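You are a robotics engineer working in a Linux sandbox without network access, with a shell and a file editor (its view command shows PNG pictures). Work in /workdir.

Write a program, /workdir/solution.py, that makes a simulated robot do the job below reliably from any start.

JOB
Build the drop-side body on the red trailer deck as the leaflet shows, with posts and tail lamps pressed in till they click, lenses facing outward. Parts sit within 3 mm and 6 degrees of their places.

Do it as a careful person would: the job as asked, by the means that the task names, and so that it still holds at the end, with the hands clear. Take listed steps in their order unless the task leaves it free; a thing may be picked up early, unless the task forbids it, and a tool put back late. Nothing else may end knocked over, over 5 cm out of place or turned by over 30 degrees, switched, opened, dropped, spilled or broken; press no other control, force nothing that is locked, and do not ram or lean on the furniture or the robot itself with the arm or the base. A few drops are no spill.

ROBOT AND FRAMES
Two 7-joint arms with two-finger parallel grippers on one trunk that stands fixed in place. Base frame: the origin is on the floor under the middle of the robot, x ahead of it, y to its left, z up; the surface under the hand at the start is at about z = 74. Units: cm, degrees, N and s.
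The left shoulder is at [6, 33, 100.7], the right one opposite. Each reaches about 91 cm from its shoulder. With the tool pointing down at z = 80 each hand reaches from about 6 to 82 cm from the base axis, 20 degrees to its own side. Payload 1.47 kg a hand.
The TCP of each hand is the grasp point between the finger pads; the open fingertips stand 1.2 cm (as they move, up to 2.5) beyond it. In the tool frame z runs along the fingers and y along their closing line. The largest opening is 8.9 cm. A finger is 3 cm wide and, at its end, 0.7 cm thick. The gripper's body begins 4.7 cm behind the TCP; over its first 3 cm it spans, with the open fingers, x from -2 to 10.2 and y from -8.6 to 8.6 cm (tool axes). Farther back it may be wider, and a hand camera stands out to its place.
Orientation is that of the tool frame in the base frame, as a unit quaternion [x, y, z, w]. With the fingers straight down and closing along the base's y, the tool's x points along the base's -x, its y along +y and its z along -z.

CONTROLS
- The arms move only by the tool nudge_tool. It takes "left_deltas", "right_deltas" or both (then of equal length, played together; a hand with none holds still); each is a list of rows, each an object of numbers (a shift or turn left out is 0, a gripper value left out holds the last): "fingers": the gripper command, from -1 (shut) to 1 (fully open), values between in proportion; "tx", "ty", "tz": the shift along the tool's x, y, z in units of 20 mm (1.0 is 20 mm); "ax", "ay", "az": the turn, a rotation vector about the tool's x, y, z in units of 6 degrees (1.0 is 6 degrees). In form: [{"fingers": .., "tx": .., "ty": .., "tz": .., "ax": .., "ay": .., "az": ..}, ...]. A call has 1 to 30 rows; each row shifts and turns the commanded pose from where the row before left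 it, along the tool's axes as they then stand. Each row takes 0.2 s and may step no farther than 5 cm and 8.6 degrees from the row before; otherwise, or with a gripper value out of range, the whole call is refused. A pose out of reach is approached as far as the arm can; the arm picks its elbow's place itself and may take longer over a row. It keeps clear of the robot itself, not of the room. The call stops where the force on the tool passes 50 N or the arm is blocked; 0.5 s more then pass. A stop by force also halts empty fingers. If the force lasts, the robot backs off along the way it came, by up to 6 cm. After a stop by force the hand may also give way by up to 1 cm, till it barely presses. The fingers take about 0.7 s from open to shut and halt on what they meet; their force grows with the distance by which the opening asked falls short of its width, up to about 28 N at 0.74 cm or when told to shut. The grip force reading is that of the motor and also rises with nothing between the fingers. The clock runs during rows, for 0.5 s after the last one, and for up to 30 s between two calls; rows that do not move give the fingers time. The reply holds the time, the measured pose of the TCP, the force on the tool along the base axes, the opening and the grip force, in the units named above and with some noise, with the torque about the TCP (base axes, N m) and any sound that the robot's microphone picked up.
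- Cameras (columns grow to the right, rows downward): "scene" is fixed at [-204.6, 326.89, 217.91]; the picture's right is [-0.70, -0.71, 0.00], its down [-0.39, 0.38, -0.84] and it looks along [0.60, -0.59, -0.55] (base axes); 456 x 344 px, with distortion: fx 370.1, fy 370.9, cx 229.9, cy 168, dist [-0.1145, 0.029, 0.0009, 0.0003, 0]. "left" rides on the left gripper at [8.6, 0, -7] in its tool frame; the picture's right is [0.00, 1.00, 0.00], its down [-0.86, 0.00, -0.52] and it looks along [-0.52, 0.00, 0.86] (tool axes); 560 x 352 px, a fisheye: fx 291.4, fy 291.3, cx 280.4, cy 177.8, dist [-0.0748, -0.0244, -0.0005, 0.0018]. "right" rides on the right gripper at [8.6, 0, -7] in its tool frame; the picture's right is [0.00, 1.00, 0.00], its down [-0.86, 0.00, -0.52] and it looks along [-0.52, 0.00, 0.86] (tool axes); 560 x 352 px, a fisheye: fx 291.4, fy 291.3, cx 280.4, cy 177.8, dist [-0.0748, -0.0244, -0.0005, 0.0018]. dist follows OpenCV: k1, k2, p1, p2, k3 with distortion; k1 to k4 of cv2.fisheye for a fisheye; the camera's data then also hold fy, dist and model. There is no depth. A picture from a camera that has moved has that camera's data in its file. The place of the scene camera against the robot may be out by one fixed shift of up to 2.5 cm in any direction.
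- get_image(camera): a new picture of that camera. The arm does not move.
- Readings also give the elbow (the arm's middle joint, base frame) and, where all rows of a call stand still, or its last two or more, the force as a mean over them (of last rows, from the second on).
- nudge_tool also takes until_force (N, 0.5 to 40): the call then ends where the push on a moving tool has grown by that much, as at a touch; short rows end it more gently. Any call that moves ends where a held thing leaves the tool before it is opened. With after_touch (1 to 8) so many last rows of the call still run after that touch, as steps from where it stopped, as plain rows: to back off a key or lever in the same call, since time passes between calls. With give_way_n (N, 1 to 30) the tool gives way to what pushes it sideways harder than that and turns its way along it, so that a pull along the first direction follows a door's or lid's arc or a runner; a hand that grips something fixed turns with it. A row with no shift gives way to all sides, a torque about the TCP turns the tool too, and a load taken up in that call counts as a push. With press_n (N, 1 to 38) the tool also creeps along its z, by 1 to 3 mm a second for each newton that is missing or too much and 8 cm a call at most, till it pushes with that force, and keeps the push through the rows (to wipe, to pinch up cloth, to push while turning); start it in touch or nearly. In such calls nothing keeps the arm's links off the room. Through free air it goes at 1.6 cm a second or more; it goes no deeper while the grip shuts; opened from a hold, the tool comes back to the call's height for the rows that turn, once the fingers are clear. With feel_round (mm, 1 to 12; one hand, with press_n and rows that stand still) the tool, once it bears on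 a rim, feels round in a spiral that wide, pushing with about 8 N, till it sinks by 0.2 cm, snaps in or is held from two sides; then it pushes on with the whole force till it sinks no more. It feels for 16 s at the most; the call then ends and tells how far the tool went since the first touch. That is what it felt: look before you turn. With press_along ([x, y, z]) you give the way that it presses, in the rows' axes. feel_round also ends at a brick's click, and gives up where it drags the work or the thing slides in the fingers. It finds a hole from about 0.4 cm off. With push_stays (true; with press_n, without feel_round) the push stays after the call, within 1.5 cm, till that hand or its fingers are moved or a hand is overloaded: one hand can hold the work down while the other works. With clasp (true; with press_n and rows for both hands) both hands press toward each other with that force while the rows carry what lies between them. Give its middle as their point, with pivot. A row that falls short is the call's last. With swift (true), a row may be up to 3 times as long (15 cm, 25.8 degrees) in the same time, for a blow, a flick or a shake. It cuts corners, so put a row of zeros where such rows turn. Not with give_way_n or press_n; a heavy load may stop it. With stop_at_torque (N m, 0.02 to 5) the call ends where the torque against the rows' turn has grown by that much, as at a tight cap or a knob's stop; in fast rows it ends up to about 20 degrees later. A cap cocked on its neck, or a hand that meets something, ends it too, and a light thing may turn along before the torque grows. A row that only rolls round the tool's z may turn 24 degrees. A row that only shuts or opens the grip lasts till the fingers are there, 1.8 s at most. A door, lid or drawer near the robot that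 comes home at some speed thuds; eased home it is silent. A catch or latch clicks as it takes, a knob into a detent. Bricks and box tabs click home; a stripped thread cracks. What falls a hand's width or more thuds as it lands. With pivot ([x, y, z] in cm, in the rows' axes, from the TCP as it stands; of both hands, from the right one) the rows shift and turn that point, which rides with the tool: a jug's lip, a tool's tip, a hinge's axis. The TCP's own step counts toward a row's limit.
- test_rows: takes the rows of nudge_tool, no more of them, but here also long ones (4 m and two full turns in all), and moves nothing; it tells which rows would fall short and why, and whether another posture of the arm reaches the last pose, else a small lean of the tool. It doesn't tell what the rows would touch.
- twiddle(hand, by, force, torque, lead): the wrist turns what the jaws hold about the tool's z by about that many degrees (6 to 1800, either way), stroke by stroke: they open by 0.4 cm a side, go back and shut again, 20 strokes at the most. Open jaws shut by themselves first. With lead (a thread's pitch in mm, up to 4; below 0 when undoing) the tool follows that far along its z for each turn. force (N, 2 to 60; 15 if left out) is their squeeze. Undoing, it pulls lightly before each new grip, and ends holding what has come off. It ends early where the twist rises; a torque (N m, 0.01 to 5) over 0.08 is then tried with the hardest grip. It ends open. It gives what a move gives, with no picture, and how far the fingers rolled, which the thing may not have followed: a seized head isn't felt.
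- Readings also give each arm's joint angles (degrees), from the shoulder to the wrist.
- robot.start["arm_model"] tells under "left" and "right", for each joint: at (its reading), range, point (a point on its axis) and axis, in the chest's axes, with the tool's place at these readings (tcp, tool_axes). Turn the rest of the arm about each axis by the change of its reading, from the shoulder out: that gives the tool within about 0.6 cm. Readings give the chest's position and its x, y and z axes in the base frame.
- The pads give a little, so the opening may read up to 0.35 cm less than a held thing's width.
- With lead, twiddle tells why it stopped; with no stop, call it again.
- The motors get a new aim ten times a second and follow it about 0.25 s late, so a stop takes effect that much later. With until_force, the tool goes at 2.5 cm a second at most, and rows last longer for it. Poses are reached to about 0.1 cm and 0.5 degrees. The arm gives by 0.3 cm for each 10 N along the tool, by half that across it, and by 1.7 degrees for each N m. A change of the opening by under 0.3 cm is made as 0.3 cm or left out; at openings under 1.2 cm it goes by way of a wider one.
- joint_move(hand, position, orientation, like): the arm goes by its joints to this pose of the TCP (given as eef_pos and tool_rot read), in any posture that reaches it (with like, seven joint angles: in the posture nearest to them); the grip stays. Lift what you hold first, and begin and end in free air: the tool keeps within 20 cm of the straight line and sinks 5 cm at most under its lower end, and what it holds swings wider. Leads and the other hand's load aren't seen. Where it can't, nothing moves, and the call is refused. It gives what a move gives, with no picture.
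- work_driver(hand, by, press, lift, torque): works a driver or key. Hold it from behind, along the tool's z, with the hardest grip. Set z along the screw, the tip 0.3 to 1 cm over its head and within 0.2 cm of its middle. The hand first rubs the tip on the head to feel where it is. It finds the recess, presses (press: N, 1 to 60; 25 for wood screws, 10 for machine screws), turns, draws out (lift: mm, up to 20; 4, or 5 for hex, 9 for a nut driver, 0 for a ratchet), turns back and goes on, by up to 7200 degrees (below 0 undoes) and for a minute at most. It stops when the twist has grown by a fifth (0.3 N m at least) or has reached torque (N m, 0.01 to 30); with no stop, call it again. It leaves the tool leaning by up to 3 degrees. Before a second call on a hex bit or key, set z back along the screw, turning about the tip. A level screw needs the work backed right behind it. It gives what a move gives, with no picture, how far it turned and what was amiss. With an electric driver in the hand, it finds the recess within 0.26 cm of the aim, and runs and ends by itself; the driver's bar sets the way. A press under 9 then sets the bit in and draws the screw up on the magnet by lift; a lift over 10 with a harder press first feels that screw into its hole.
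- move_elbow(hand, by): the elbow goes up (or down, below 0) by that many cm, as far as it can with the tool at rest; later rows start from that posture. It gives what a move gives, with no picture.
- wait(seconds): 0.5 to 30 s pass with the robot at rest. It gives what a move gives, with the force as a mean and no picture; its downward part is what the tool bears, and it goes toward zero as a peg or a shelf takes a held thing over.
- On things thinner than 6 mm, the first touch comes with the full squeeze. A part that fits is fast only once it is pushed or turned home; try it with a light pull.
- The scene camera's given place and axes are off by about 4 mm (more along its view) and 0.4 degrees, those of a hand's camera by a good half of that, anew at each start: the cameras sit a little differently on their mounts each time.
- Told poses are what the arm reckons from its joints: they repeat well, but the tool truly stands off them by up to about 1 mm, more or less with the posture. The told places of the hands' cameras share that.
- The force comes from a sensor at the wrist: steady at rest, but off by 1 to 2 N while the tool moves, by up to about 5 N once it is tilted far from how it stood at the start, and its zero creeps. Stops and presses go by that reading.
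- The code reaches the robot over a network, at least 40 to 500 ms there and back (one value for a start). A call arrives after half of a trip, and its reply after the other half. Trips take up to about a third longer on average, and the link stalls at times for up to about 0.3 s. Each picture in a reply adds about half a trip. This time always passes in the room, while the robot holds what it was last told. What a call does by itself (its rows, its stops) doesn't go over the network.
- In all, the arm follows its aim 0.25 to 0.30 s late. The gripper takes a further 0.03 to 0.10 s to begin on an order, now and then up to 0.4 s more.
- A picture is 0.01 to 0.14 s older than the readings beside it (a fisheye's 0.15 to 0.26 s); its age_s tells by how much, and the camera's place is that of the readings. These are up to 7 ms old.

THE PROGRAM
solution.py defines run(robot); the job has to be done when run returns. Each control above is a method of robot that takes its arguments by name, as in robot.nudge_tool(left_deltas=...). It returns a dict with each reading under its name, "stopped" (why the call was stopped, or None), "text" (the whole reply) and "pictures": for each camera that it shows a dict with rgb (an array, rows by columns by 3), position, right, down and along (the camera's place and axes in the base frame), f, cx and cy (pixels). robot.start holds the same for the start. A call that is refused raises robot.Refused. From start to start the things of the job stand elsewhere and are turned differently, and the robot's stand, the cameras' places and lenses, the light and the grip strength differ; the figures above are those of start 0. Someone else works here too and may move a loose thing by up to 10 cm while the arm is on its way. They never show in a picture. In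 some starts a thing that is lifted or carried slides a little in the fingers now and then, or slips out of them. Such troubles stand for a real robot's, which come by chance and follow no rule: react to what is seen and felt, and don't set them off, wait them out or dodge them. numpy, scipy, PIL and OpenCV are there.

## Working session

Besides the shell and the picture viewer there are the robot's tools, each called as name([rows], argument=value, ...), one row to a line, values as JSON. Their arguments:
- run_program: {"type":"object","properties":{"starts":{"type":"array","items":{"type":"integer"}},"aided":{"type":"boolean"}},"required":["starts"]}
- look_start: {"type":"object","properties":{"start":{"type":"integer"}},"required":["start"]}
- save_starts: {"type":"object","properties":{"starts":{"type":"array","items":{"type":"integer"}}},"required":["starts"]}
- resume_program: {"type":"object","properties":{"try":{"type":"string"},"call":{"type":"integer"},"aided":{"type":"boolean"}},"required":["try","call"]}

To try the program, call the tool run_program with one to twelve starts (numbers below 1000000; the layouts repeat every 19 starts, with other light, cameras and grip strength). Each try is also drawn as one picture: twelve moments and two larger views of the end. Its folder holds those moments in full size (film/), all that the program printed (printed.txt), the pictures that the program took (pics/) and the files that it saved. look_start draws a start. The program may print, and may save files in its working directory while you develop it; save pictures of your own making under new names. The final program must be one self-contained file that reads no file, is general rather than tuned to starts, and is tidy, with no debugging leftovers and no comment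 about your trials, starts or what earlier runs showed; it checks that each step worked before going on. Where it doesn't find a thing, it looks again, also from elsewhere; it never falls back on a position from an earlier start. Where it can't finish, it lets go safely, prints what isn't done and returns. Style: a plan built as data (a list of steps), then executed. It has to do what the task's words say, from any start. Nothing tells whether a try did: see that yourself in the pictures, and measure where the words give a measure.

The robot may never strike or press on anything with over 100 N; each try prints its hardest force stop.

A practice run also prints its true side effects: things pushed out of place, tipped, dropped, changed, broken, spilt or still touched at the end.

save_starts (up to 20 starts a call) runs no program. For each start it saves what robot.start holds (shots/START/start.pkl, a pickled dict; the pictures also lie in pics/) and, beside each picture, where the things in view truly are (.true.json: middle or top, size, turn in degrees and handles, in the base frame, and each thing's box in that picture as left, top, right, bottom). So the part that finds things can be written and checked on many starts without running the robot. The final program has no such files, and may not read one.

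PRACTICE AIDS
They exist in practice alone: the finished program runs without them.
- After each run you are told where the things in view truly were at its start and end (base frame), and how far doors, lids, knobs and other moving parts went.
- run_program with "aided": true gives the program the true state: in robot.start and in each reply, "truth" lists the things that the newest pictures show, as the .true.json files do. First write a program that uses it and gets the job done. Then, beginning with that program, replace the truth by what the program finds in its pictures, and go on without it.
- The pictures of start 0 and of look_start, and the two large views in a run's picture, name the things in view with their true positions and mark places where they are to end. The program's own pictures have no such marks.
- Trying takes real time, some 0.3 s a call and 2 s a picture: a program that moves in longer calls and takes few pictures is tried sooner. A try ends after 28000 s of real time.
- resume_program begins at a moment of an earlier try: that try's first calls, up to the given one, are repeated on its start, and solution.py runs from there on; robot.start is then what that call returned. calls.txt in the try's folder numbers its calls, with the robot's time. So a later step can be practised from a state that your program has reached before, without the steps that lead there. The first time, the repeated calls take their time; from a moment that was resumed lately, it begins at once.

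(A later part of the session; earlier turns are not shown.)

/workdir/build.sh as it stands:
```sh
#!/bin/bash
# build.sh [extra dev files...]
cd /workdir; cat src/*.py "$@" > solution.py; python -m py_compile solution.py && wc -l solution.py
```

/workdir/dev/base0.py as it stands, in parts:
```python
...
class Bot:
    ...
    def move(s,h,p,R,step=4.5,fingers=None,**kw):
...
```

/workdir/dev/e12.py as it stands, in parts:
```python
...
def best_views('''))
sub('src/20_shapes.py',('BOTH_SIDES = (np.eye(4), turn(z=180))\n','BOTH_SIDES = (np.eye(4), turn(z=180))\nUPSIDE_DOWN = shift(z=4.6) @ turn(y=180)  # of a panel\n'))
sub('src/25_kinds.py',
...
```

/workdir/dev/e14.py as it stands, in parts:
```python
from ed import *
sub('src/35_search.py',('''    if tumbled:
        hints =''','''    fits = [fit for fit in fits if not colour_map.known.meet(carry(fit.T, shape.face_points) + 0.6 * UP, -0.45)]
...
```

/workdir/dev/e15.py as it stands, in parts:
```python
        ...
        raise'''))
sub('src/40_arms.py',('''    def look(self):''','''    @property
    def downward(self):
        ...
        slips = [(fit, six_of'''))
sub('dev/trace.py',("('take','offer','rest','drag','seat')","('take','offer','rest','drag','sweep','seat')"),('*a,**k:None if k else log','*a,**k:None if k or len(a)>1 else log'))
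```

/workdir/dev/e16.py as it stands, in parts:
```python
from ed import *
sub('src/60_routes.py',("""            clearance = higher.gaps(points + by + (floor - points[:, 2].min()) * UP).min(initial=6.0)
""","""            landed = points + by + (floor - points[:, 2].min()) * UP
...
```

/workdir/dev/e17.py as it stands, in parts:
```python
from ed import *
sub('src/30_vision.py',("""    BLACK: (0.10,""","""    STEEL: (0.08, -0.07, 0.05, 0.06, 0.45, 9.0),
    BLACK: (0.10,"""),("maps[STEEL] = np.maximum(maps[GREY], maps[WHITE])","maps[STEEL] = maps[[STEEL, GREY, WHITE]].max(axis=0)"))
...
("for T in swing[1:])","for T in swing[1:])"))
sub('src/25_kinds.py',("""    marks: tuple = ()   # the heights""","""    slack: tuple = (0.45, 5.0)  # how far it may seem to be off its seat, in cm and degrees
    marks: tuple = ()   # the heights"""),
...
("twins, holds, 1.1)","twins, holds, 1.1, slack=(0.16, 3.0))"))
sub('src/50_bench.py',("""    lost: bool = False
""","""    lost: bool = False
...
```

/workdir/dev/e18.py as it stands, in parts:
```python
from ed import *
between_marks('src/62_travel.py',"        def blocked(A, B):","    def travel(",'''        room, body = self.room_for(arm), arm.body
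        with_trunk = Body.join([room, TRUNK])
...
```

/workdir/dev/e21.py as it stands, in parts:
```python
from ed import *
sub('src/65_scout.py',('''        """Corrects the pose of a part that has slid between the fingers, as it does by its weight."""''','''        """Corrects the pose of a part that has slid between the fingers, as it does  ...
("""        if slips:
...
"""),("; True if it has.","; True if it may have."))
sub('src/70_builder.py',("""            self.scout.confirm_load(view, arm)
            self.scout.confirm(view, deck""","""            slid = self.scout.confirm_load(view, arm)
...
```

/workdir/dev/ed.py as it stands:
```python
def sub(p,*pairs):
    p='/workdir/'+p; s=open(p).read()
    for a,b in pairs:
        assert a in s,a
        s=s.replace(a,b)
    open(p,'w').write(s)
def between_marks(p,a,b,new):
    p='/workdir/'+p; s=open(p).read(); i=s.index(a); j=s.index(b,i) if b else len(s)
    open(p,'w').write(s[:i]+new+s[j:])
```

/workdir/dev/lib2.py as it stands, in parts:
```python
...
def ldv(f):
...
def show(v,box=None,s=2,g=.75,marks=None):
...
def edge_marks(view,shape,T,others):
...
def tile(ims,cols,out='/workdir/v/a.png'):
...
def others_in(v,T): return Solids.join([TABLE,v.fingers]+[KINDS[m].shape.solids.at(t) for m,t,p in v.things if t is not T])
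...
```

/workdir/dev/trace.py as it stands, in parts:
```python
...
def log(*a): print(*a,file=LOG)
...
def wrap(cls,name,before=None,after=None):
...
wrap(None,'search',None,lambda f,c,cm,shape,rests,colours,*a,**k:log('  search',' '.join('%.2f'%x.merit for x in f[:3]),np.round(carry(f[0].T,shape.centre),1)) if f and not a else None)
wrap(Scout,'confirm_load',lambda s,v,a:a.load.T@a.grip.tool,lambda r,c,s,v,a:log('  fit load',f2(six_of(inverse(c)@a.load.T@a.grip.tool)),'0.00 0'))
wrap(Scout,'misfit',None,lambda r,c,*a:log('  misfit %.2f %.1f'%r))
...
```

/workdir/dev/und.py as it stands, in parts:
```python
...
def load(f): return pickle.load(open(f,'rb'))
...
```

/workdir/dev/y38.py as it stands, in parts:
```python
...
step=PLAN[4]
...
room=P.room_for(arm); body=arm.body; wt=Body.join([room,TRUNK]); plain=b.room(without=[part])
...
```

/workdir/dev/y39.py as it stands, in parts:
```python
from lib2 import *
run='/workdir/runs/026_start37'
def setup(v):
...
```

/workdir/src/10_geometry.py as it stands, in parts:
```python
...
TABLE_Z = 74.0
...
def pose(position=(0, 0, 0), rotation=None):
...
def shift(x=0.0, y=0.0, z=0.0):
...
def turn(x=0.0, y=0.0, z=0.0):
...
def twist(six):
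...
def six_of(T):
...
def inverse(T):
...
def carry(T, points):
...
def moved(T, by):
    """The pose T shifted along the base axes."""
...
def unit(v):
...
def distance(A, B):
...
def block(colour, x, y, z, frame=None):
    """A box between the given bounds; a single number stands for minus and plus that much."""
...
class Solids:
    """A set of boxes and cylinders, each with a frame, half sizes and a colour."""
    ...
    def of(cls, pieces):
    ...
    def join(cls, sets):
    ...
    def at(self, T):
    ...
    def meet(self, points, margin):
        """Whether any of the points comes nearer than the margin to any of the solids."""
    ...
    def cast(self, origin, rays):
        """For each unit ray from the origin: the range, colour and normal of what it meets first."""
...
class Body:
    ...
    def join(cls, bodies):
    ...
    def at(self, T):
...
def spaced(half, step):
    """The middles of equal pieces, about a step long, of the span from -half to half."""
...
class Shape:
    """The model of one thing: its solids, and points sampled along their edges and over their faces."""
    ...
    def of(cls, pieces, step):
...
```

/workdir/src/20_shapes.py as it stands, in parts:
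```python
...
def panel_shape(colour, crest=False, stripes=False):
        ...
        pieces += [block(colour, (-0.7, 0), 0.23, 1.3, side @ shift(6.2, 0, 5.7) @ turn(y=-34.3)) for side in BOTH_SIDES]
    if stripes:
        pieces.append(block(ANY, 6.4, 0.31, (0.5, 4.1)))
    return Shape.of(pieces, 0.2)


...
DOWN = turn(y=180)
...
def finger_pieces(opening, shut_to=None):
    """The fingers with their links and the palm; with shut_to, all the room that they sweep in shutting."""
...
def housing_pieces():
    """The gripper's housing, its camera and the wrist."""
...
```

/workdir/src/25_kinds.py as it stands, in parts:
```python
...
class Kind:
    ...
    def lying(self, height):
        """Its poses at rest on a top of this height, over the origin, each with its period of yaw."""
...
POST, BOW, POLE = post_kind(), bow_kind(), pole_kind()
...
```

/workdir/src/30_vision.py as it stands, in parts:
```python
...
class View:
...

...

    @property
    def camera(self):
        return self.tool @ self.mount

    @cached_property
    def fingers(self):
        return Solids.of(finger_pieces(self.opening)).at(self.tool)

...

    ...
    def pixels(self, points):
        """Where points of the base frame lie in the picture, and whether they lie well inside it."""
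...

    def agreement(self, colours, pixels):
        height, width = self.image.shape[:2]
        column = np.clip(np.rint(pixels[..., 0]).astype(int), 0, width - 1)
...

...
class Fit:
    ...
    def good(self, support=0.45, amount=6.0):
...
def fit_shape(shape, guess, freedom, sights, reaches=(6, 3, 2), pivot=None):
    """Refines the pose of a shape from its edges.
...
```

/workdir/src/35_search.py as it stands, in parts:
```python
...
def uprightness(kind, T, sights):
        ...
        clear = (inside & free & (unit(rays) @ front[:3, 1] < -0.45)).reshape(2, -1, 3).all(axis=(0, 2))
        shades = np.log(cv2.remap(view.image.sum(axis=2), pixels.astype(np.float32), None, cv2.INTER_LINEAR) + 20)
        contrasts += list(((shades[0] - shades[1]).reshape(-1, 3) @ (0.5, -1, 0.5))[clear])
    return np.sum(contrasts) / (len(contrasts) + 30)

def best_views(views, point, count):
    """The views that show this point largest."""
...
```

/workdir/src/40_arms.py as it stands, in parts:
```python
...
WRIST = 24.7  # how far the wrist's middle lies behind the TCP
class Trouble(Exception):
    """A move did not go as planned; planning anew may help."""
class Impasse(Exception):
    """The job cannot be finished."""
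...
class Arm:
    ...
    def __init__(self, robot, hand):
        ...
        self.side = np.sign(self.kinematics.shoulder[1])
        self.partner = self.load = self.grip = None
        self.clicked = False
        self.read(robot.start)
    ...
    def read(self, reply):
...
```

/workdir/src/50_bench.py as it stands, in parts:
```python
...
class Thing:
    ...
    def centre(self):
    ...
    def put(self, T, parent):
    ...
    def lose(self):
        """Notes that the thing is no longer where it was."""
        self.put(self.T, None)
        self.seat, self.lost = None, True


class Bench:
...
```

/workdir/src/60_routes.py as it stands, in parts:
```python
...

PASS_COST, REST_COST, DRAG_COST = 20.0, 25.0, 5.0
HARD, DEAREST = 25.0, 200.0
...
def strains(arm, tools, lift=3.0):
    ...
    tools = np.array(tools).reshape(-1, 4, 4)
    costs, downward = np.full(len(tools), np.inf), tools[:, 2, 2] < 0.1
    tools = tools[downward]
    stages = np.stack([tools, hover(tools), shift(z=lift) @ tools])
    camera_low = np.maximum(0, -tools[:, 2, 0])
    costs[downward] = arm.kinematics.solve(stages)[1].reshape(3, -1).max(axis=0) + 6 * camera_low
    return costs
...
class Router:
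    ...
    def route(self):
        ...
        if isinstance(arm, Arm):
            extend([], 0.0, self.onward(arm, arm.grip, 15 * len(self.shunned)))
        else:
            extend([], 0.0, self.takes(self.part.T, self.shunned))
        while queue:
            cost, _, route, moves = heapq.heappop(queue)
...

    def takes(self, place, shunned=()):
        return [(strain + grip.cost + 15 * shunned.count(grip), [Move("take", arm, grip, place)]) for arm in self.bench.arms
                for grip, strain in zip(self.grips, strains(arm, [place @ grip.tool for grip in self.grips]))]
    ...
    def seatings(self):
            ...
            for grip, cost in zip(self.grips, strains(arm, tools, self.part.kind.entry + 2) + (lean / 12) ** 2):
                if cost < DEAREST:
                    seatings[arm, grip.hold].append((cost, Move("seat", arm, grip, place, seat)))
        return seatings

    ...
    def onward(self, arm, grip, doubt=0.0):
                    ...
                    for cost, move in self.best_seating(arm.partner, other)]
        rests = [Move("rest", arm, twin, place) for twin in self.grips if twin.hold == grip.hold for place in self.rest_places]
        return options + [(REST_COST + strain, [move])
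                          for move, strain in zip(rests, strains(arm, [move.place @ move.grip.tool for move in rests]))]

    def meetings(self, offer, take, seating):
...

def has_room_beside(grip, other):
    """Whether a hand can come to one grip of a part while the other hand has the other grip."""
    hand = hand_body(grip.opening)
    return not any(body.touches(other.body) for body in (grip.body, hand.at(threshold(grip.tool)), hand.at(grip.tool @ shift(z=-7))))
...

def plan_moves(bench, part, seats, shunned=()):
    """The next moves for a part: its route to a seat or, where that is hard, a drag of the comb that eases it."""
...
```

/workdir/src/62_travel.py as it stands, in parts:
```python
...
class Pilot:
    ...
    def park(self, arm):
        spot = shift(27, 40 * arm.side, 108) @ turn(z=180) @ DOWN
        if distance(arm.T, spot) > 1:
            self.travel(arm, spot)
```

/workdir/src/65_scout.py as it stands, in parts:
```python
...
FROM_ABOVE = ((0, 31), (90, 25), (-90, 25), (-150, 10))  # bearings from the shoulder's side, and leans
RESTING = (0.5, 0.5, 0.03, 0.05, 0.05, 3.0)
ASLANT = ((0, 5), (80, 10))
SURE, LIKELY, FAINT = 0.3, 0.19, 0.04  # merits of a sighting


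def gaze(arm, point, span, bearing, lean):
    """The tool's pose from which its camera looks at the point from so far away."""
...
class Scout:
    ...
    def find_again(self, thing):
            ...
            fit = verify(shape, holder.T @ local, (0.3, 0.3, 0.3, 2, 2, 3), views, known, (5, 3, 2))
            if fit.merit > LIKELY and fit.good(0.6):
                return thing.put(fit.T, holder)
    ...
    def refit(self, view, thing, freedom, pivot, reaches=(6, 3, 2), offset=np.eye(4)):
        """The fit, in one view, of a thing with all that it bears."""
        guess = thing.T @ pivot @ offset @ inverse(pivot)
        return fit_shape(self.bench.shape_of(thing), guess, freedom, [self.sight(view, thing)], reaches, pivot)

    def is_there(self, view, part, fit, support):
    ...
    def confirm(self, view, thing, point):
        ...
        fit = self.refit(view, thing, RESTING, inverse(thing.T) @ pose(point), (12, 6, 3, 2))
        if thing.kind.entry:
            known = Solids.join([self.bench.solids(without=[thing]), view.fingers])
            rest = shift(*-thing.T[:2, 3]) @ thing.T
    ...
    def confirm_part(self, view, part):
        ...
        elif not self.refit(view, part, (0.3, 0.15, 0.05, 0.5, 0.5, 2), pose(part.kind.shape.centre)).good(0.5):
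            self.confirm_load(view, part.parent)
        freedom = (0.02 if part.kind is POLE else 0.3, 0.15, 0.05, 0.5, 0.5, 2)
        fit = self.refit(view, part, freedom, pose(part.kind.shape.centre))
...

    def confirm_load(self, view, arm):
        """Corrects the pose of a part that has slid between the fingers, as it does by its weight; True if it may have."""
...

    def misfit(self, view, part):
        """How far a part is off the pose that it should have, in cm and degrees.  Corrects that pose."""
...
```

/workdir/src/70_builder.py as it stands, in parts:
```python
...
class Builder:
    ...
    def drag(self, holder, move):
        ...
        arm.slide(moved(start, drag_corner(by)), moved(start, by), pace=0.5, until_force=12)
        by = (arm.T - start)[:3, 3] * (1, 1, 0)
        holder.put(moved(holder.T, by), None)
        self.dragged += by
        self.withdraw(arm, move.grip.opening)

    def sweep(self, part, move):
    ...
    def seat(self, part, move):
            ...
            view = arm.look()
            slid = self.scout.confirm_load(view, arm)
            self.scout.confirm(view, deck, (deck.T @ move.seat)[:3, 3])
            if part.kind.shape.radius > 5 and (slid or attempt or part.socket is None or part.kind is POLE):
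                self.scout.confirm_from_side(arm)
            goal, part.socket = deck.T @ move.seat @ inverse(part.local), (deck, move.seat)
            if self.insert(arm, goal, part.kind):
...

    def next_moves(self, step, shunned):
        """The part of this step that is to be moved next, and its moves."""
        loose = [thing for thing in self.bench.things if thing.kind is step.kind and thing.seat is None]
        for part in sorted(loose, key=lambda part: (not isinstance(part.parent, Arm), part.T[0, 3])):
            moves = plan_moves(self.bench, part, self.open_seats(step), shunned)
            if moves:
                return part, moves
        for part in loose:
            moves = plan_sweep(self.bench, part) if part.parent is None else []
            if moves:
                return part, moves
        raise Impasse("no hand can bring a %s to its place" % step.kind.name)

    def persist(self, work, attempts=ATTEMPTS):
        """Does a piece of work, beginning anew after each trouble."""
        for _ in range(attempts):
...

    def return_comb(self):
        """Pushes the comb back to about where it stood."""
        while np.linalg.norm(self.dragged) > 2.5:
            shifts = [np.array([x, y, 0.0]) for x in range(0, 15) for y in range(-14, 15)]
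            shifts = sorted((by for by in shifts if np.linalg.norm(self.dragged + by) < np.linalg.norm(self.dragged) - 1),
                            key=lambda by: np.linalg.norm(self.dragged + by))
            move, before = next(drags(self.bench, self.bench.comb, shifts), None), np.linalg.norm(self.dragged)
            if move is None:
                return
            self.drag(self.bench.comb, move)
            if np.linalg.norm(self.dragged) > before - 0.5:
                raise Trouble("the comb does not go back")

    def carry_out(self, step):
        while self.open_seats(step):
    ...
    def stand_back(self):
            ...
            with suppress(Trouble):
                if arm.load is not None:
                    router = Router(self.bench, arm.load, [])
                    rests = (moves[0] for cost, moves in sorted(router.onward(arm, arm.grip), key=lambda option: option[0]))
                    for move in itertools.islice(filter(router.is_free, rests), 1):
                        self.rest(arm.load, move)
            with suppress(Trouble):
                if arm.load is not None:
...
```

```bash
cd /workdir/dev; cat > e22.py <<'EOF'
from ed import *
sub('src/20_shapes.py',
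("""    if stripes:
        pieces.append(block(ANY, 6.4, 0.31, (0.5, 4.1)))
    return Shape.of(pieces, 0.2)
""","""    painted = Shape.of(pieces + stripes * [block(ANY, 6.4, 0.31, (0.5, 4.1))], 0.2)
    return Shape(painted.solids, Shape.of(pieces, 0.2).edges, painted.faces)
"""))
sub('src/25_kinds.py',
("""    @cached_property
    def grips(self):
""","""    @property
    def is_long(self):
        return self.shape.radius > 5

    @cached_property
    def grips(self):
"""))
sub('src/35_search.py',
("""def best_views(""",'''def cap_offset(T, view, others):
    """How far along the pole its dark end caps lie from where this pose has them; 0 if the view does not tell."""
    offsets, eye, worth = np.arange(-5, 5.01, 0.1), view.camera[:3, 3], 0.0
    for end in (-1, 1):
        points = carry(T, (offsets[:, None] + end * np.array([16.7, 17.55, 18.4]))[..., None] * (1, 0, 0))
        (pixels, inside), rays = view.pixels(points), points - eye
        free = others.cast(eye, unit(rays).reshape(-1, 3))[0].reshape(-1, 3) > np.linalg.norm(rays, axis=2) - 0.3
        clear = (inside & free & (np.abs(unit(rays) @ T[:3, 0]) < 0.85)).all(axis=1)
        inner, cap, outer = view.shades(pixels).T
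        worth += clear * np.maximum(np.minimum(inner, outer) - cap, 0) * view.agreement(STEEL, pixels[:, 0])
    return offsets[worth.argmax()] if worth.max() > 0.3 else 0.0


def best_views('''),
("""        shades = np.log(cv2.remap(view.image.sum(axis=2), pixels.astype(np.float32), None, cv2.INTER_LINEAR) + 20)
""","""        shades = view.shades(pixels)
"""))
sub('src/30_vision.py',
("""    def agreement(self, colours, pixels):
""","""    def shades(self, pixels):
        \"\"\"The logarithm of the brightness at a table of pixels.\"\"\"
        return np.log(cv2.remap(self.image.sum(axis=2), pixels.astype(np.float32), None, cv2.INTER_LINEAR) + 20)

    def agreement(self, colours, pixels):
"""))
sub('src/40_arms.py',
("""        self.partner = self.load = self.grip = None
""","""        self.berth = shift(27, 40 * self.side, 108) @ turn(z=180) @ DOWN  # where it waits while the other works
        self.partner = self.load = self.grip = None
"""))
sub('src/50_bench.py',
("""        self.put(self.T, None)
        self.seat, self.lost = None, True
""","""        if isinstance(self.parent, Thing):
            self.socket = self.socket or (self.parent, self.local)
        self.put(self.T, None)
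        self.seat, self.lost = None, True
"""))
sub('src/62_travel.py',
("""        spot = shift(27, 40 * arm.side, 108) @ turn(z=180) @ DOWN
        if distance(arm.T, spot) > 1:
            self.travel(arm, spot)
""","""        if distance(arm.T, arm.berth) > 1:
            self.travel(arm, arm.berth)
"""))
sub('src/60_routes.py',
("""    costs, downward = np.full(len(tools), np.inf), tools[:, 2, 2] < 0.1
    tools = tools[downward]
""","""    from_berth = [np.linalg.norm((tools @ shift(z=z) - arm.partner.berth)[:, :2, 3], axis=1) for z in (0, -WRIST)]
    costs, usable = np.full(len(tools), np.inf), (tools[:, 2, 2] < 0.1) & (np.minimum(*from_berth) > 18)
    tools = tools[usable]
"""),
("costs[downward] =","costs[usable] ="),
("""                if cost < DEAREST:
                    seatings[arm, grip.hold].append((cost, Move("seat", arm, grip, place, seat)))
""","""                if cost < DEAREST:
                    seatings[arm, grip.hold].append((cost + self.toll(grip), Move("seat", arm, grip, place, seat)))
"""),
("""            extend([], 0.0, self.onward(arm, arm.grip, 15 * len(self.shunned)))
        else:
            extend([], 0.0, self.takes(self.part.T, self.shunned))
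""","""            extend([], 0.0, self.onward(arm, arm.grip, FAILURE_COST * len(self.shunned)))
        else:
            extend([], 0.0, self.takes(self.part.T))
"""),
("""    def takes(self, place, shunned=()):
        return [(strain + grip.cost + 15 * shunned.count(grip), [Move""","""    def toll(self, grip):
        \"\"\"What a grip costs for having failed before.\"\"\"
        return FAILURE_COST * self.shunned.count(grip)

    def takes(self, place):
        return [(strain + grip.cost + self.toll(grip), [Move"""),
("PASS_COST, REST_COST, DRAG_COST = 20.0, 25.0, 5.0","PASS_COST, REST_COST, DRAG_COST, FAILURE_COST = 20.0, 25.0, 5.0, 15.0"))
between_marks('src/65_scout.py',"    def confirm_load(self","    def misfit(",'''    def swung_fits(self, view, arm, support):
        """What a wide search finds for a part that has slid or swung between the fingers."""
        slips = [shift(x, 0, z) @ turn(y=angle)
                 for x, z in ((0, 0), (-0.8, 0.6), (0.8, 0.6)) for angle in range(-35, 36, 7)]
        fits = [self.refit(view, arm.load, SLIDING, arm.grip.tool, (9, 5, 3, 2), slip) for slip in slips]
        return [fit for fit in fits if self.is_there(view, arm.load, fit, support)]

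    def refit_load(self, view, arm):
        """Corrects the pose of a part that has sunk between the fingers by its weight; True if it may have moved."""
        part, tool = arm.load, arm.grip.tool
        slopes = {10 * round(np.degrees(np.arctan2(-T[2, 0], -T[2, 2])) / 10) for T in (arm.T, arm.took_at)}
        fits = [self.refit(view, part, SINKING, tool @ turn(y=slope), offset=shift(z=drop))
                for slope in slopes for drop in (0, 0.35, 0.7, 1.1)]
        unclear = not any(fit.good(0.5) for fit in fits)
        if unclear and not part.kind.is_long:
            fits += self.swung_fits(view, arm, 0.55)
        slips = [(fit, six_of(inverse(part.T @ tool) @ fit.T @ tool)) for fit in fits if fit.good(0.4)]
        if not slips:
            return True
        _, slip = max(slips, key=lambda option: option[0].support - 0.3 * np.linalg.norm(option[1][:3]))
        slid = np.linalg.norm(slip[:3]) > 0.25 or abs(slip[4]) > 2.5
        part.put(part.T @ tool @ twist(slip if slid else 0.3 * slip) @ inverse(tool), arm)
        return slid or unclear

    def confirm_load(self, view, arm, in_doubt=False):
        """Checks how a part sits in the hand.  A long one is seen only edge on: in doubt, the other hand looks."""
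        if (self.refit_load(view, arm) or in_doubt) and arm.load.kind.is_long:
            self.confirm_from_side(arm)

    def confirm_from_side(self, arm):
        """Corrects the pose of a held part by a view of the other hand, which the deck ties to this one's."""
        part, deck = arm.load, self.bench.deck
        with suppress(Trouble):
            view = self.flank_view(arm.partner, part)
            seen = self.refit(view, deck, (0.3, 0.3, 0.2, 0.2, 0.2, 1), inverse(deck.T) @ pose(part.centre))
            if seen.good(0.45, 60):
                view.tool = deck.T @ inverse(seen.T) @ view.tool
            fit = self.refit(view, part, SLIDING, arm.grip.tool, (12, 8, 5, 3, 2))
            if not fit.good(0.6):
                fit = max([fit] + self.swung_fits(view, arm, fit.support + 0.05), key=lambda fit: fit.support)
            if self.is_there(view, part, fit, 0.45):
                part.put(fit.T, arm)
        self.pilot.park(arm.partner)
        if part.lost:
            raise Trouble("the %s slipped out of the fingers" % part.kind.name)

''')
sub('src/65_scout.py',
("""RESTING = (0.5, 0.5, 0.03, 0.05, 0.05, 3.0)
ASLANT = ((0, 5), (80, 10))
""","""ASLANT = ((0, 5), (80, 10))
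RESTING = (0.5, 0.5, 0.03, 0.05, 0.05, 3.0)  # the freedoms of a thing on the table
SINKING = (0.06, 0.02, 0.25, 0.2, 1.5, 0.2)  # and those of a part between the fingers
SLIDING = (0.45, 0.05, 0.45, 0.5, 4.0, 0.5)
"""),
("            self.confirm_load(view, part.parent)\n","            self.refit_load(view, part.parent)\n"),
("""        guess = thing.T @ pivot @ offset @ inverse(pivot)
        return fit_shape(self.bench.shape_of(thing), guess, freedom, [self.sight(view, thing)], reaches, pivot)
""","""        shape, sight = self.bench.shape_of(thing), self.sight(view, thing)
        fit = fit_shape(shape, thing.T @ pivot @ offset @ inverse(pivot), freedom, [sight], reaches, pivot)
        if thing.kind is POLE:  # only its caps tell where it lies lengthwise, and its gleaming outline is faint
            along = cap_offset(fit.T, *sight)
            if abs(along) > 0.45:
                fit = fit_shape(shape, fit.T @ shift(along), freedom, [sight], reaches, pivot)
            fit.support *= 1.35
        return fit
"""),
("""        if thing.kind.entry:
            known = Solids.join([self.bench.solids(without=[thing]), view.fingers])""","""        if thing.kind.entry and thing.kind is not POLE:
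            known = Solids.join([self.bench.solids(without=[thing]), view.fingers])"""),
("fit.merit > LIKELY and fit.good(0.6):","fit.merit > LIKELY and fit.good(0.45 if kind is POLE else 0.6):"))
sub('src/70_builder.py',
("""            slid = self.scout.confirm_load(view, arm)
            self.scout.confirm(view, deck, (deck.T @ move.seat)[:3, 3])
            if part.kind.shape.radius > 5 and (slid or attempt or part.socket is None or part.kind is POLE):
                self.scout.confirm_from_side(arm)
""","""            self.scout.confirm(view, deck, (deck.T @ move.seat)[:3, 3])
            self.scout.confirm_load(view, arm, in_doubt=attempt > 0 or part.socket is None or part.kind is POLE)
"""))
sub('dev/trace.py',("wrap(Scout,'confirm_load',","wrap(Scout,'refit_load',"))
EOF
python e22.py; cat > y40.py <<'EOF'
from lib2 import *
# pole caps on all views that have the pole near
import random
rows=[]
for run in sorted(glob.glob('/workdir/runs/02[36]_*')):
    L=open(run+'/log.txt').read().split('\n'); ids=set()
    for i,l in enumerate(L):
        if ' look ' in l and any('fit ridge' in x for x in L[i+1:i+3]): ids.add(int(l.split()[-1]))
    o=''
    for n in sorted(ids):
        v=ldv(run+'/v_%03d.pkl'%n); P=[t for t in v.things if 'ridge' in t[0]]
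        if not P: continue
        T=P[0][1]; oth_=Solids.join([others_in(v,T),Solids.of(finger_pieces(v.partner[1])+housing_pieces()).at(v.partner[0])])
        f=fit_shape(POLE.shape,T,(0.8, 0.3, 0.2, 1.5, 1.5, 2),[(v,oth_)],(10,6,3,2))
        a=cap_offset(f.T,v,oth_); b=cap_offset(f.T@shift(2.0),v,oth_)
        o+=' %d%s:%.1f/%.1f'%(n,P[0][2][0],a,b)
    print(run[-10:],o)
EOF
OMP_NUM_THREADS=1 python y40.py; OMP_NUM_THREADS=1 python y39.py | tail -15
```

```text
23_start24  85T:-0.2/-2.2 86T:0.5/-1.5 88T:0.4/-1.6
23_start26 
23_start28  70T:-0.0/-2.0 71T:0.0/0.0 73T:-0.1/-2.1 74T:0.6/-1.4 76T:0.1/-1.9
23_start29  72T:-0.0/-2.0 73T:0.0/0.0 75T:0.3/-1.7
23_start30  81T:0.1/-1.9 87N:-0.2/-2.2 95N:-0.2/-2.2 96N:-0.4/-2.4 98T:0.3/-1.7 99T:-0.6/-2.6 101T:0.4/-1.6
23_start31  74T:0.1/-1.9 75T:0.0/0.0 77T:-0.1/-2.1 78T:-0.7/-2.7 80T:0.2/-1.8
26_start20  69T:-0.0/-2.0 70T:0.0/0.0 72A:-0.2/-2.2 73T:0.1/-1.9
26_start32  71T:-0.4/-2.4 72T:0.0/0.0 74A:0.2/-1.8 75T:0.5/-1.5
26_start33  76T:-0.1/-2.1 77T:-0.1/-2.1 83N:1.8/-0.2 84N:2.7/0.7 85N:0.1/-1.9 86N:0.7/-1.3 87N:0.1/-1.9 88N:0.0/0.0 90A:0.4/-1.6 91T:0.4/-1.6 92T:0.0/0.0 94A:0.4/-1.6 95T:0.4/-1.6
26_start34  82T:0.3/-1.7 83T:0.0/0.0 85A:-0.4/-2.4 86T:-0.3/-2.3
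26_start35  78T:0.1/-1.9 79T:0.0/0.0 81A:-0.1/-2.1 82T:0.2/-1.8
26_start36 
26_start37  104T:-0.0/-2.0 105T:-0.1/-2.1 107A:-0.0/-2.0 108T:0.4/-1.6
26_start45  79T:-0.1/-2.1 80T:0.0/0.0 82A:0.3/-1.7 83T:-0.1/-2.1
62 1.3268942832946777
0.65 78 [ 0.19 -0.03 -0.14  0.24  0.64  0.32]
0.61 78 [ 0.3  -0.04 -0.06  0.2  -0.5   0.27]
0.54 76 [ 0.1  -0.02 -0.16  0.13  1.88  0.43]
0.46 75 [-1.   -0.03  0.2   0.16  0.78  0.29]
64 1.3804655075073242
0.78 78 [ 0.13 -0.04 -0.22  0.29  3.03  0.16]
0.78 76 [ 0.11 -0.04 -0.23  0.29  3.28  0.2 ]
0.70 78 [ 0.09 -0.03 -0.26  0.22  3.47  0.25]
0.69 79 [ 0.08 -0.03 -0.27  0.22  3.58  0.29]
66 1.3783783912658691
0.75 83 [ 0.1  -0.04 -0.33  0.2   6.58  0.1 ]
0.74 84 [ 0.08 -0.04 -0.34  0.2   6.74  0.15]
0.72 88 [ 0.06 -0.03 -0.35  0.14  6.9   0.25]
0.69 90 [ 0.04 -0.02 -0.35  0.14  6.99  0.31]
```

```bash
cd /workdir/dev; python - <<'EOF'
from ed import *
sub('src/35_search.py',("""    return offsets[worth.argmax()] if worth.max() > 0.3 else 0.0
""","""    peak = np.maximum(worth - 0.4 * worth.max(), 0) * (np.abs(offsets - offsets[worth.argmax()]) < 1)
    return np.average(offsets, weights=peak) if worth.max() > 0.3 else 0.0
"""))
EOF
sed -i "s/%.1f\/%.1f/%.2f\/%.2f/; s/(n,P\[0\]\[2\]\[0\],a,b)/(n,P[0][2][0],a,(inverse(T)@f.T)[0,3])/" y40.py; OMP_NUM_THREADS=1 python y40.py
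```

```text
23_start24  85T:0.04/-0.01 86T:0.60/0.06 88T:0.36/-0.03
23_start26 
23_start28  70T:0.07/-0.09 71T:0.00/-0.03 73T:0.00/-0.27 74T:0.73/0.09 76T:-0.04/-0.01
23_start29  72T:-0.01/0.05 73T:0.00/-0.00 75T:0.02/-0.09
23_start30  81T:0.01/-0.06 87N:0.04/0.24 95N:0.01/1.09 96N:-0.27/0.07 98T:0.11/-0.21 99T:-0.67/-0.11 101T:0.10/0.02
23_start31  74T:0.08/-0.08 75T:0.00/-0.00 77T:0.12/0.26 78T:-0.72/-0.10 80T:0.34/0.14
26_start20  69T:-0.00/-0.02 70T:0.00/0.10 72A:0.00/0.23 73T:0.08/-0.07
26_start32  71T:-0.05/-0.19 72T:0.00/-0.06 74A:-0.02/-0.23 75T:0.14/-0.01
26_start33  76T:-0.07/0.10 77T:-0.11/-0.05 83N:1.82/-0.15 84N:2.67/-0.01 85N:0.11/-0.32 86N:0.71/-0.04 87N:0.04/0.37 88N:0.00/0.00 90A:0.10/0.10 91T:0.08/0.07 92T:0.00/-0.02 94A:0.18/0.06 95T:0.05/0.02
26_start34  82T:0.00/0.00 83T:0.00/-0.17 85A:-0.11/-0.12 86T:0.01/0.03
26_start35  78T:-0.00/0.05 79T:0.00/0.03 81A:0.09/0.15 82T:0.06/0.06
26_start36 
26_start37  104T:0.02/0.16 105T:-0.02/0.11 107A:0.04/0.05 108T:0.26/-0.07
26_start45  79T:-0.02/0.03 80T:0.00/0.11 82A:0.06/0.06 83T:-0.25/-0.08
```

```bash
cd /workdir/dev; cat > y41.py <<'EOF'
from lib2 import *
ims=[]
for run,n in (('023_start28',74),('023_start31',78),('023_start24',88),('023_start31',80),('026_start37',108),('026_start45',83)):
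    v=ldv(f'/workdir/runs/{run}/v_{n:03d}.pkl'); T=[t for t in v.things if 'ridge' in t[0]][0][1]
    o=others_in(v,T); f=fit_shape(POLE.shape,T,(0.8, 0.3, 0.2, 1.5, 1.5, 2),[(v,o)],(10,6,3,2))
    for e in(-1,1):
        c=carry(f.T,(e*17.55,0,0))
        if v.pixels(c)[1]: ims.append(show(v,(c,60,44),5,marks=edge_marks(v,POLE.shape,f.T,o)))
tile(ims,4)
EOF
OMP_NUM_THREADS=1 python y41.py
```

```text
(no output)
```

View /workdir/v/a.png

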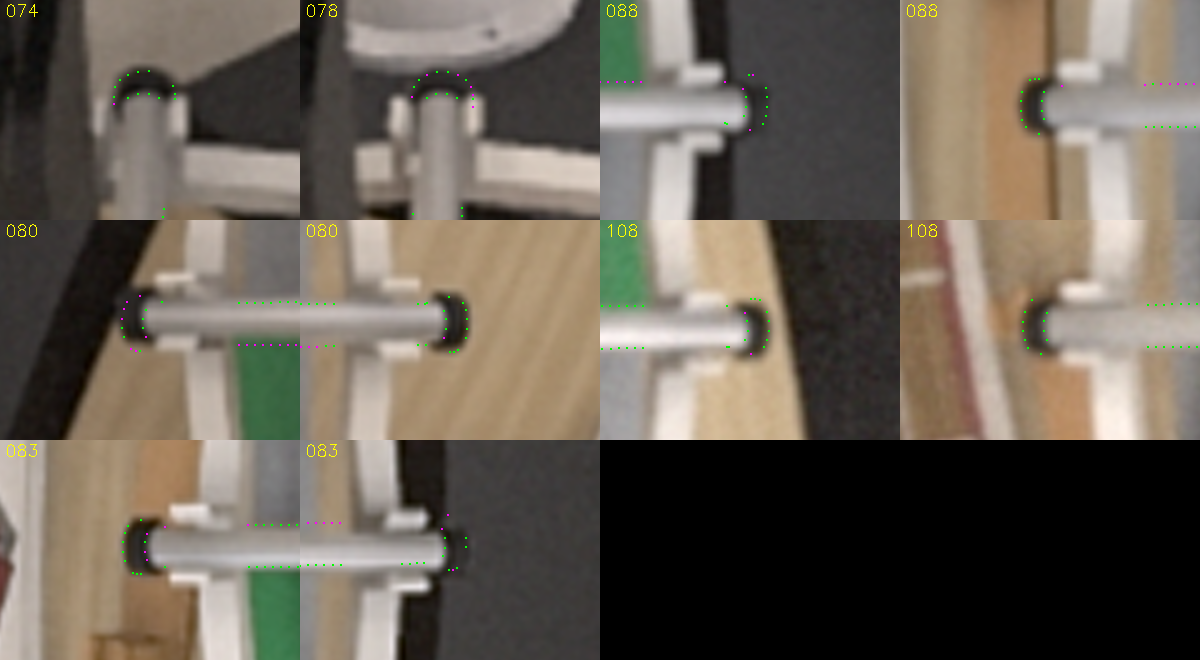

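```bash
cd /workdir/dev; python - <<'EOF'
from ed import *
sub('src/35_search.py',("""    for end in (-1, 1):
        points = carry(T, (offsets[:, None] + end * np.array([16.7, 17.55, 18.4]))[..., None] * (1, 0, 0))
""","""    near_side = 0.3 * unit(carry(inverse(T), eye) * (0, 1, 1))
    for end in (-1, 1):
        points = carry(T, (offsets[:, None] + end * np.array([16.7, 17.55, 18.5]))[..., None] * (1, 0, 0) + near_side)
"""))
EOF
OMP_NUM_THREADS=1 python y40.py; cat rr.sh; cat r6.py | head -40
```

```text
23_start24  85T:0.07/-0.01 86T:0.23/0.06 88T:0.09/-0.03
23_start26 
23_start28  70T:0.03/-0.09 71T:0.00/-0.03 73T:-0.01/-0.27 74T:0.32/0.09 76T:-0.06/-0.01
23_start29  72T:-0.01/0.05 73T:0.00/-0.00 75T:-0.00/-0.09
23_start30  81T:-0.01/-0.06 87N:-0.02/0.24 95N:0.04/1.09 96N:-0.12/0.07 98T:-0.01/-0.21 99T:-0.25/-0.11 101T:-0.01/0.02
23_start31  74T:0.00/-0.08 75T:0.00/-0.00 77T:0.08/0.26 78T:-0.31/-0.10 80T:0.13/0.14
26_start20  69T:-0.01/-0.02 70T:0.00/0.10 72A:-0.03/0.23 73T:0.04/-0.07
26_start32  71T:0.01/-0.19 72T:0.00/-0.06 74A:-0.03/-0.23 75T:0.03/-0.01
26_start33  76T:-0.07/0.10 77T:-0.07/-0.05 83N:1.81/-0.15 84N:2.65/-0.01 85N:0.12/-0.32 86N:0.30/-0.04 87N:0.05/0.37 88N:0.00/0.00 90A:-0.01/0.10 91T:0.00/0.07 92T:0.00/-0.02 94A:0.05/0.06 95T:0.01/0.02
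26_start34  82T:-0.01/0.00 83T:0.00/-0.17 85A:-0.00/-0.12 86T:-0.01/0.03
26_start35  78T:0.01/0.05 79T:0.00/0.03 81A:0.05/0.15 82T:-0.00/0.06
26_start36 
26_start37  104T:0.03/0.16 105T:-0.09/0.11 107A:0.04/0.05 108T:0.17/-0.07
26_start45  79T:-0.05/0.03 80T:0.00/0.11 82A:0.02/0.06 83T:-0.02/-0.08
export OMP_NUM_THREADS=1; (timeout 550 python r1.py 0 1 2 3 4 5 6 7 8 9 > /tmp/a.txt 2>&1 &  timeout 550 python r1.py 10 11 12 13 14 15 16 17 18 > /tmp/b.txt 2>&1; wait); cat /tmp/a.txt /tmp/b.txt | sed -E 's/t([LR])([0-9]+)-s\1\2\b/\1\2/g; s/([LR])0\b/\1/g; s/-oL4.-tR4.-/~/g; s/-oR4.-tL4.-/~/g; s/\| (post|roof)( R[0-9]*)+ \|/|/g; s/\| (post|roof|fire|tool|side)( [LR][0-9]*)+ \|/|/g;s/\| (post|roof|fire|tool|side)( [LR][0-9]*)+ \|/|/g'
from r2 import *
ims=[]
for s in (6,8,11,14,18):
    b=bench_of(s); comb=[x for x in b.things if x.kind is COMB][0]
    if s!=8:
      for step in PLAN[:5+(s!=6)]:
        for p,seat in zip(sorted([p for p in b.things if p.kind is step.kind],key=lambda p:p.T[0,3]),step.seats): p.put(b.deck.T@seat,b.deck)
    shifts=[np.array([x,y,0.]) for x in range(0,-15,-2) for y in range(-9,13,3)]
    print(s,comb.T[:2,3],[tuple((d[1].place-comb.T)[:2,3].round().astype(int).tolist()) for d in drags(b,comb,shifts)])
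    im=top(b,s)[:330]; ims.append(im)
tile(ims,5)
```

```bash
cd /workdir/dev; OMP_NUM_THREADS=1 python y38.py 2>&1 | head -3 | cut -c1-200; bash rr.sh
```

```text
dL15 [71.6  24.25 73.87]
Traceback (most recent call last):
  File "/workdir/dev/y38.py", line 6, in <module>
 0 | tail tL~sR D0,2 tL15(13)-rL15-tL~sR | tail L30 | head tL15(11)-sL15 | ridg tR40(10)-sR40 10s
10 | tail tL~sR tL45(10)-oL55-tR50-sR30 | tail tL45-oL34-tR26-sR15 | head L15 | ridg R 23s
11 | tail tR-oR49-tL56-sL15 tL~sR | tail D-2,0 L30 | head D-6,0 L15 | ridg tL20-sL 14s
12 | tail tR~sL tL-rL-tL~sR | fire tL30(13)-sL30 | tool tL30-rL30-L | tail tL(12)-sL | head D-4,0 tL(10)-sL | ridg tR20-sR 7s
13 | tail tL~sR tL30-rL30-tL~sR | tail L15 | head D-2,0 L | ridg tL20-sL 6s
14 | tail tL-rL-tL~sR tL15-rL15-tL~sR | post R R R R R15 tR45(9)-sR45 | tail L15 | head D-4,0 L | ridg tR44-sR40 9s
15 | tail tL-oL49-tR56-sR15 tL-oL49-tR56-sR15 | tail L15 | head D-2,0 L | roof R R R15(9) | ridg tR20-sR 7s
16 | tail tR~sL tL15-rL15-tL~sR | tail L15 | head D-2,0 L | ridg tR20-sR 6s
17 | tail tL-oL49-tR56-sR15 tL-oL65-tR69-sR15(12) | side L L tL45-oL34-tR26-sR15 tL45-oL34-tR26-sR15 | tail L15 | head tL45(14)-sL45 | ridg R 42s
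18 | tail tL~sR tL30-rL30-tL-oL49-tR56-sR15 | side tL1-sL tL1-sL L15 L30 | tail D-2,0 tL30(17)-oL25-tR20-sR15 | head D-6,10 tL1-sL | ridg tR44-sR20 16s
```

```bash
cd /workdir/dev; cat > e23.py <<'EOF'
from ed import *
sub('src/60_routes.py',
("""        rests = [Move("rest", arm, twin, place) for twin in self.grips if twin.hold == grip.hold for place in self.rest_places]
        return options + [(REST_COST + strain, [move])
                          for move, strain in zip(rests, strains(arm, [move.place @ move.grip.tool for move in rests]))]
""","""        return options + self.rests(arm, grip, self.rest_places)

    def rests(self, arm, grip, places):
        moves = [Move("rest", arm, twin, place) for twin in self.grips if twin.hold == grip.hold for place in places]
        costs = REST_COST + strains(arm, [move.place @ move.grip.tool for move in moves])
        return [(cost, [move]) for move, cost in zip(moves, costs) if cost < DEAREST]
"""))
between_marks('src/60_routes.py',"    @cached_property\n    def rest_places","\n\ndef has_room_beside",'''    @cached_property
    def free_spots(self):
        """Spots of the table or of the deck's planks that have room for the part."""
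        spots = [np.array([x, y, TABLE_Z]) for x in range(36, 67, 5) for y in range(-30, 31, 5)]
        spots += [carry(self.bench.deck.T, (x, 0, 0)) for x in (-8, 0, 8)]
        ring = np.array([(r * np.cos(a), r * np.sin(a), z) for r in np.arange(0, self.part.kind.shape.radius + 3.5)
                         for a in spaced(np.pi, 0.25) for z in (0.5, 3.0)])
        spots.sort(key=lambda spot: np.linalg.norm(spot[:2] - MIDDLE))
        return list(itertools.islice((spot for spot in spots if not self.room.solids.meet(spot + ring, 0.3)), 2))

    @cached_property
    def rest_places(self):
        """Poses in which the part could be laid down."""
        return [shift(*spot[:2]) @ turn(z=yaw) @ rest for spot in self.free_spots
                for rest, period in self.part.kind.lying(spot[2] + 0.04) for yaw in range(0, period, 30)]
''')
sub('src/60_routes.py',
("""def plan_moves(""",'''def plan_set_down(bench, arm):
    """A move that rids the hand of its load on a free spot: in one of the part's rests, or else just as it hangs."""
    part, router = arm.load, Router(bench, arm.load, [])
    foot = np.r_[part.centre[:2], carry(part.T, part.kind.shape.face_points)[:, 2].min()]
    hanging = [pose(spot) @ turn(z=yaw) @ pose(-foot) @ part.T for spot in router.free_spots for yaw in range(0, 360, 30)]
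    for places in (router.rest_places, hanging):
        for _, moves in sorted(router.rests(arm, arm.grip, places), key=lambda option: option[0]):
            if router.is_free(moves[0]):
                return moves
    return []


def plan_moves('''))
between_marks('src/70_builder.py',"    def next_moves(","    def persist(",'''    def next_moves(self, step, shunned):
        """The part of this step that is to be moved next, and its moves."""
        bench, seats = self.bench, self.open_seats(step)
        held = [arm.load for arm in bench.arms if arm.load is not None]
        parts = held or sorted((thing for thing in bench.things if thing.kind is step.kind and thing.seat is None),
                               key=lambda part: part.T[0, 3])
        plans = itertools.chain(((part, plan_moves(bench, part, seats, shunned)) for part in parts),
                                ((part, plan_set_down(bench, part.parent)) for part in held),
                                ((part, plan_sweep(bench, part)) for part in parts if part.parent is None))
        for part, moves in plans:
            if moves:
                return part, moves
        raise Impasse("no hand can bring a %s to its place" % step.kind.name)

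''')
sub('src/70_builder.py',
("""        by = (arm.T - start)[:3, 3] * (1, 1, 0)
        holder.put(moved(holder.T, by), None)
        self.dragged += by
        self.withdraw(arm, move.grip.opening)
""","""        gone = (arm.T - start)[:3, 3] * (1, 1, 0)
        holder.put(moved(holder.T, gone), None)
        self.dragged += gone
        self.withdraw(arm, move.grip.opening)
        if np.linalg.norm(gone) < 0.5 * np.linalg.norm(by):
            raise Trouble("the %s does not budge" % holder.kind.name)
"""))
between_marks('src/70_builder.py',"    def return_comb(","    def carry_out(",'''    def return_comb(self):
        """Pushes the comb back to about where it stood."""
        def left_over(by):
            return np.linalg.norm(self.dragged + by)

        shifts = [np.array([x, y, 0.0]) for x in range(15) for y in range(-14, 15)]
        while left_over(0) > 2.5:
            helpful = sorted((by for by in shifts if left_over(by) < left_over(0) - 1), key=left_over)
            move = next(drags(self.bench, self.bench.comb, helpful), None)
            if move is None:
                return
            self.drag(self.bench.comb, move)

''')
sub('src/70_builder.py',
("""                if arm.load is not None:
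                    router = Router(self.bench, arm.load, [])
                    rests = (moves[0] for cost, moves in sorted(router.onward(arm, arm.grip), key=lambda option: option[0]))
                    for move in itertools.islice(filter(router.is_free, rests), 1):
                        self.rest(arm.load, move)
""","""                for move in plan_set_down(self.bench, arm) if arm.load is not None else []:
                    self.rest(arm.load, move)
"""))
EOF
python e23.py; OMP_NUM_THREADS=1 python y38.py 2>&1 | head -1 | cut -c1-200; cd ..; ./build.sh dev/trace.py; python -c "import solution"; ls dev/*.txt; rm -f log.txt
```

```text
rL15 [45.99  0.01 74.01]
2522 solution.py
dev/resume.txt
```

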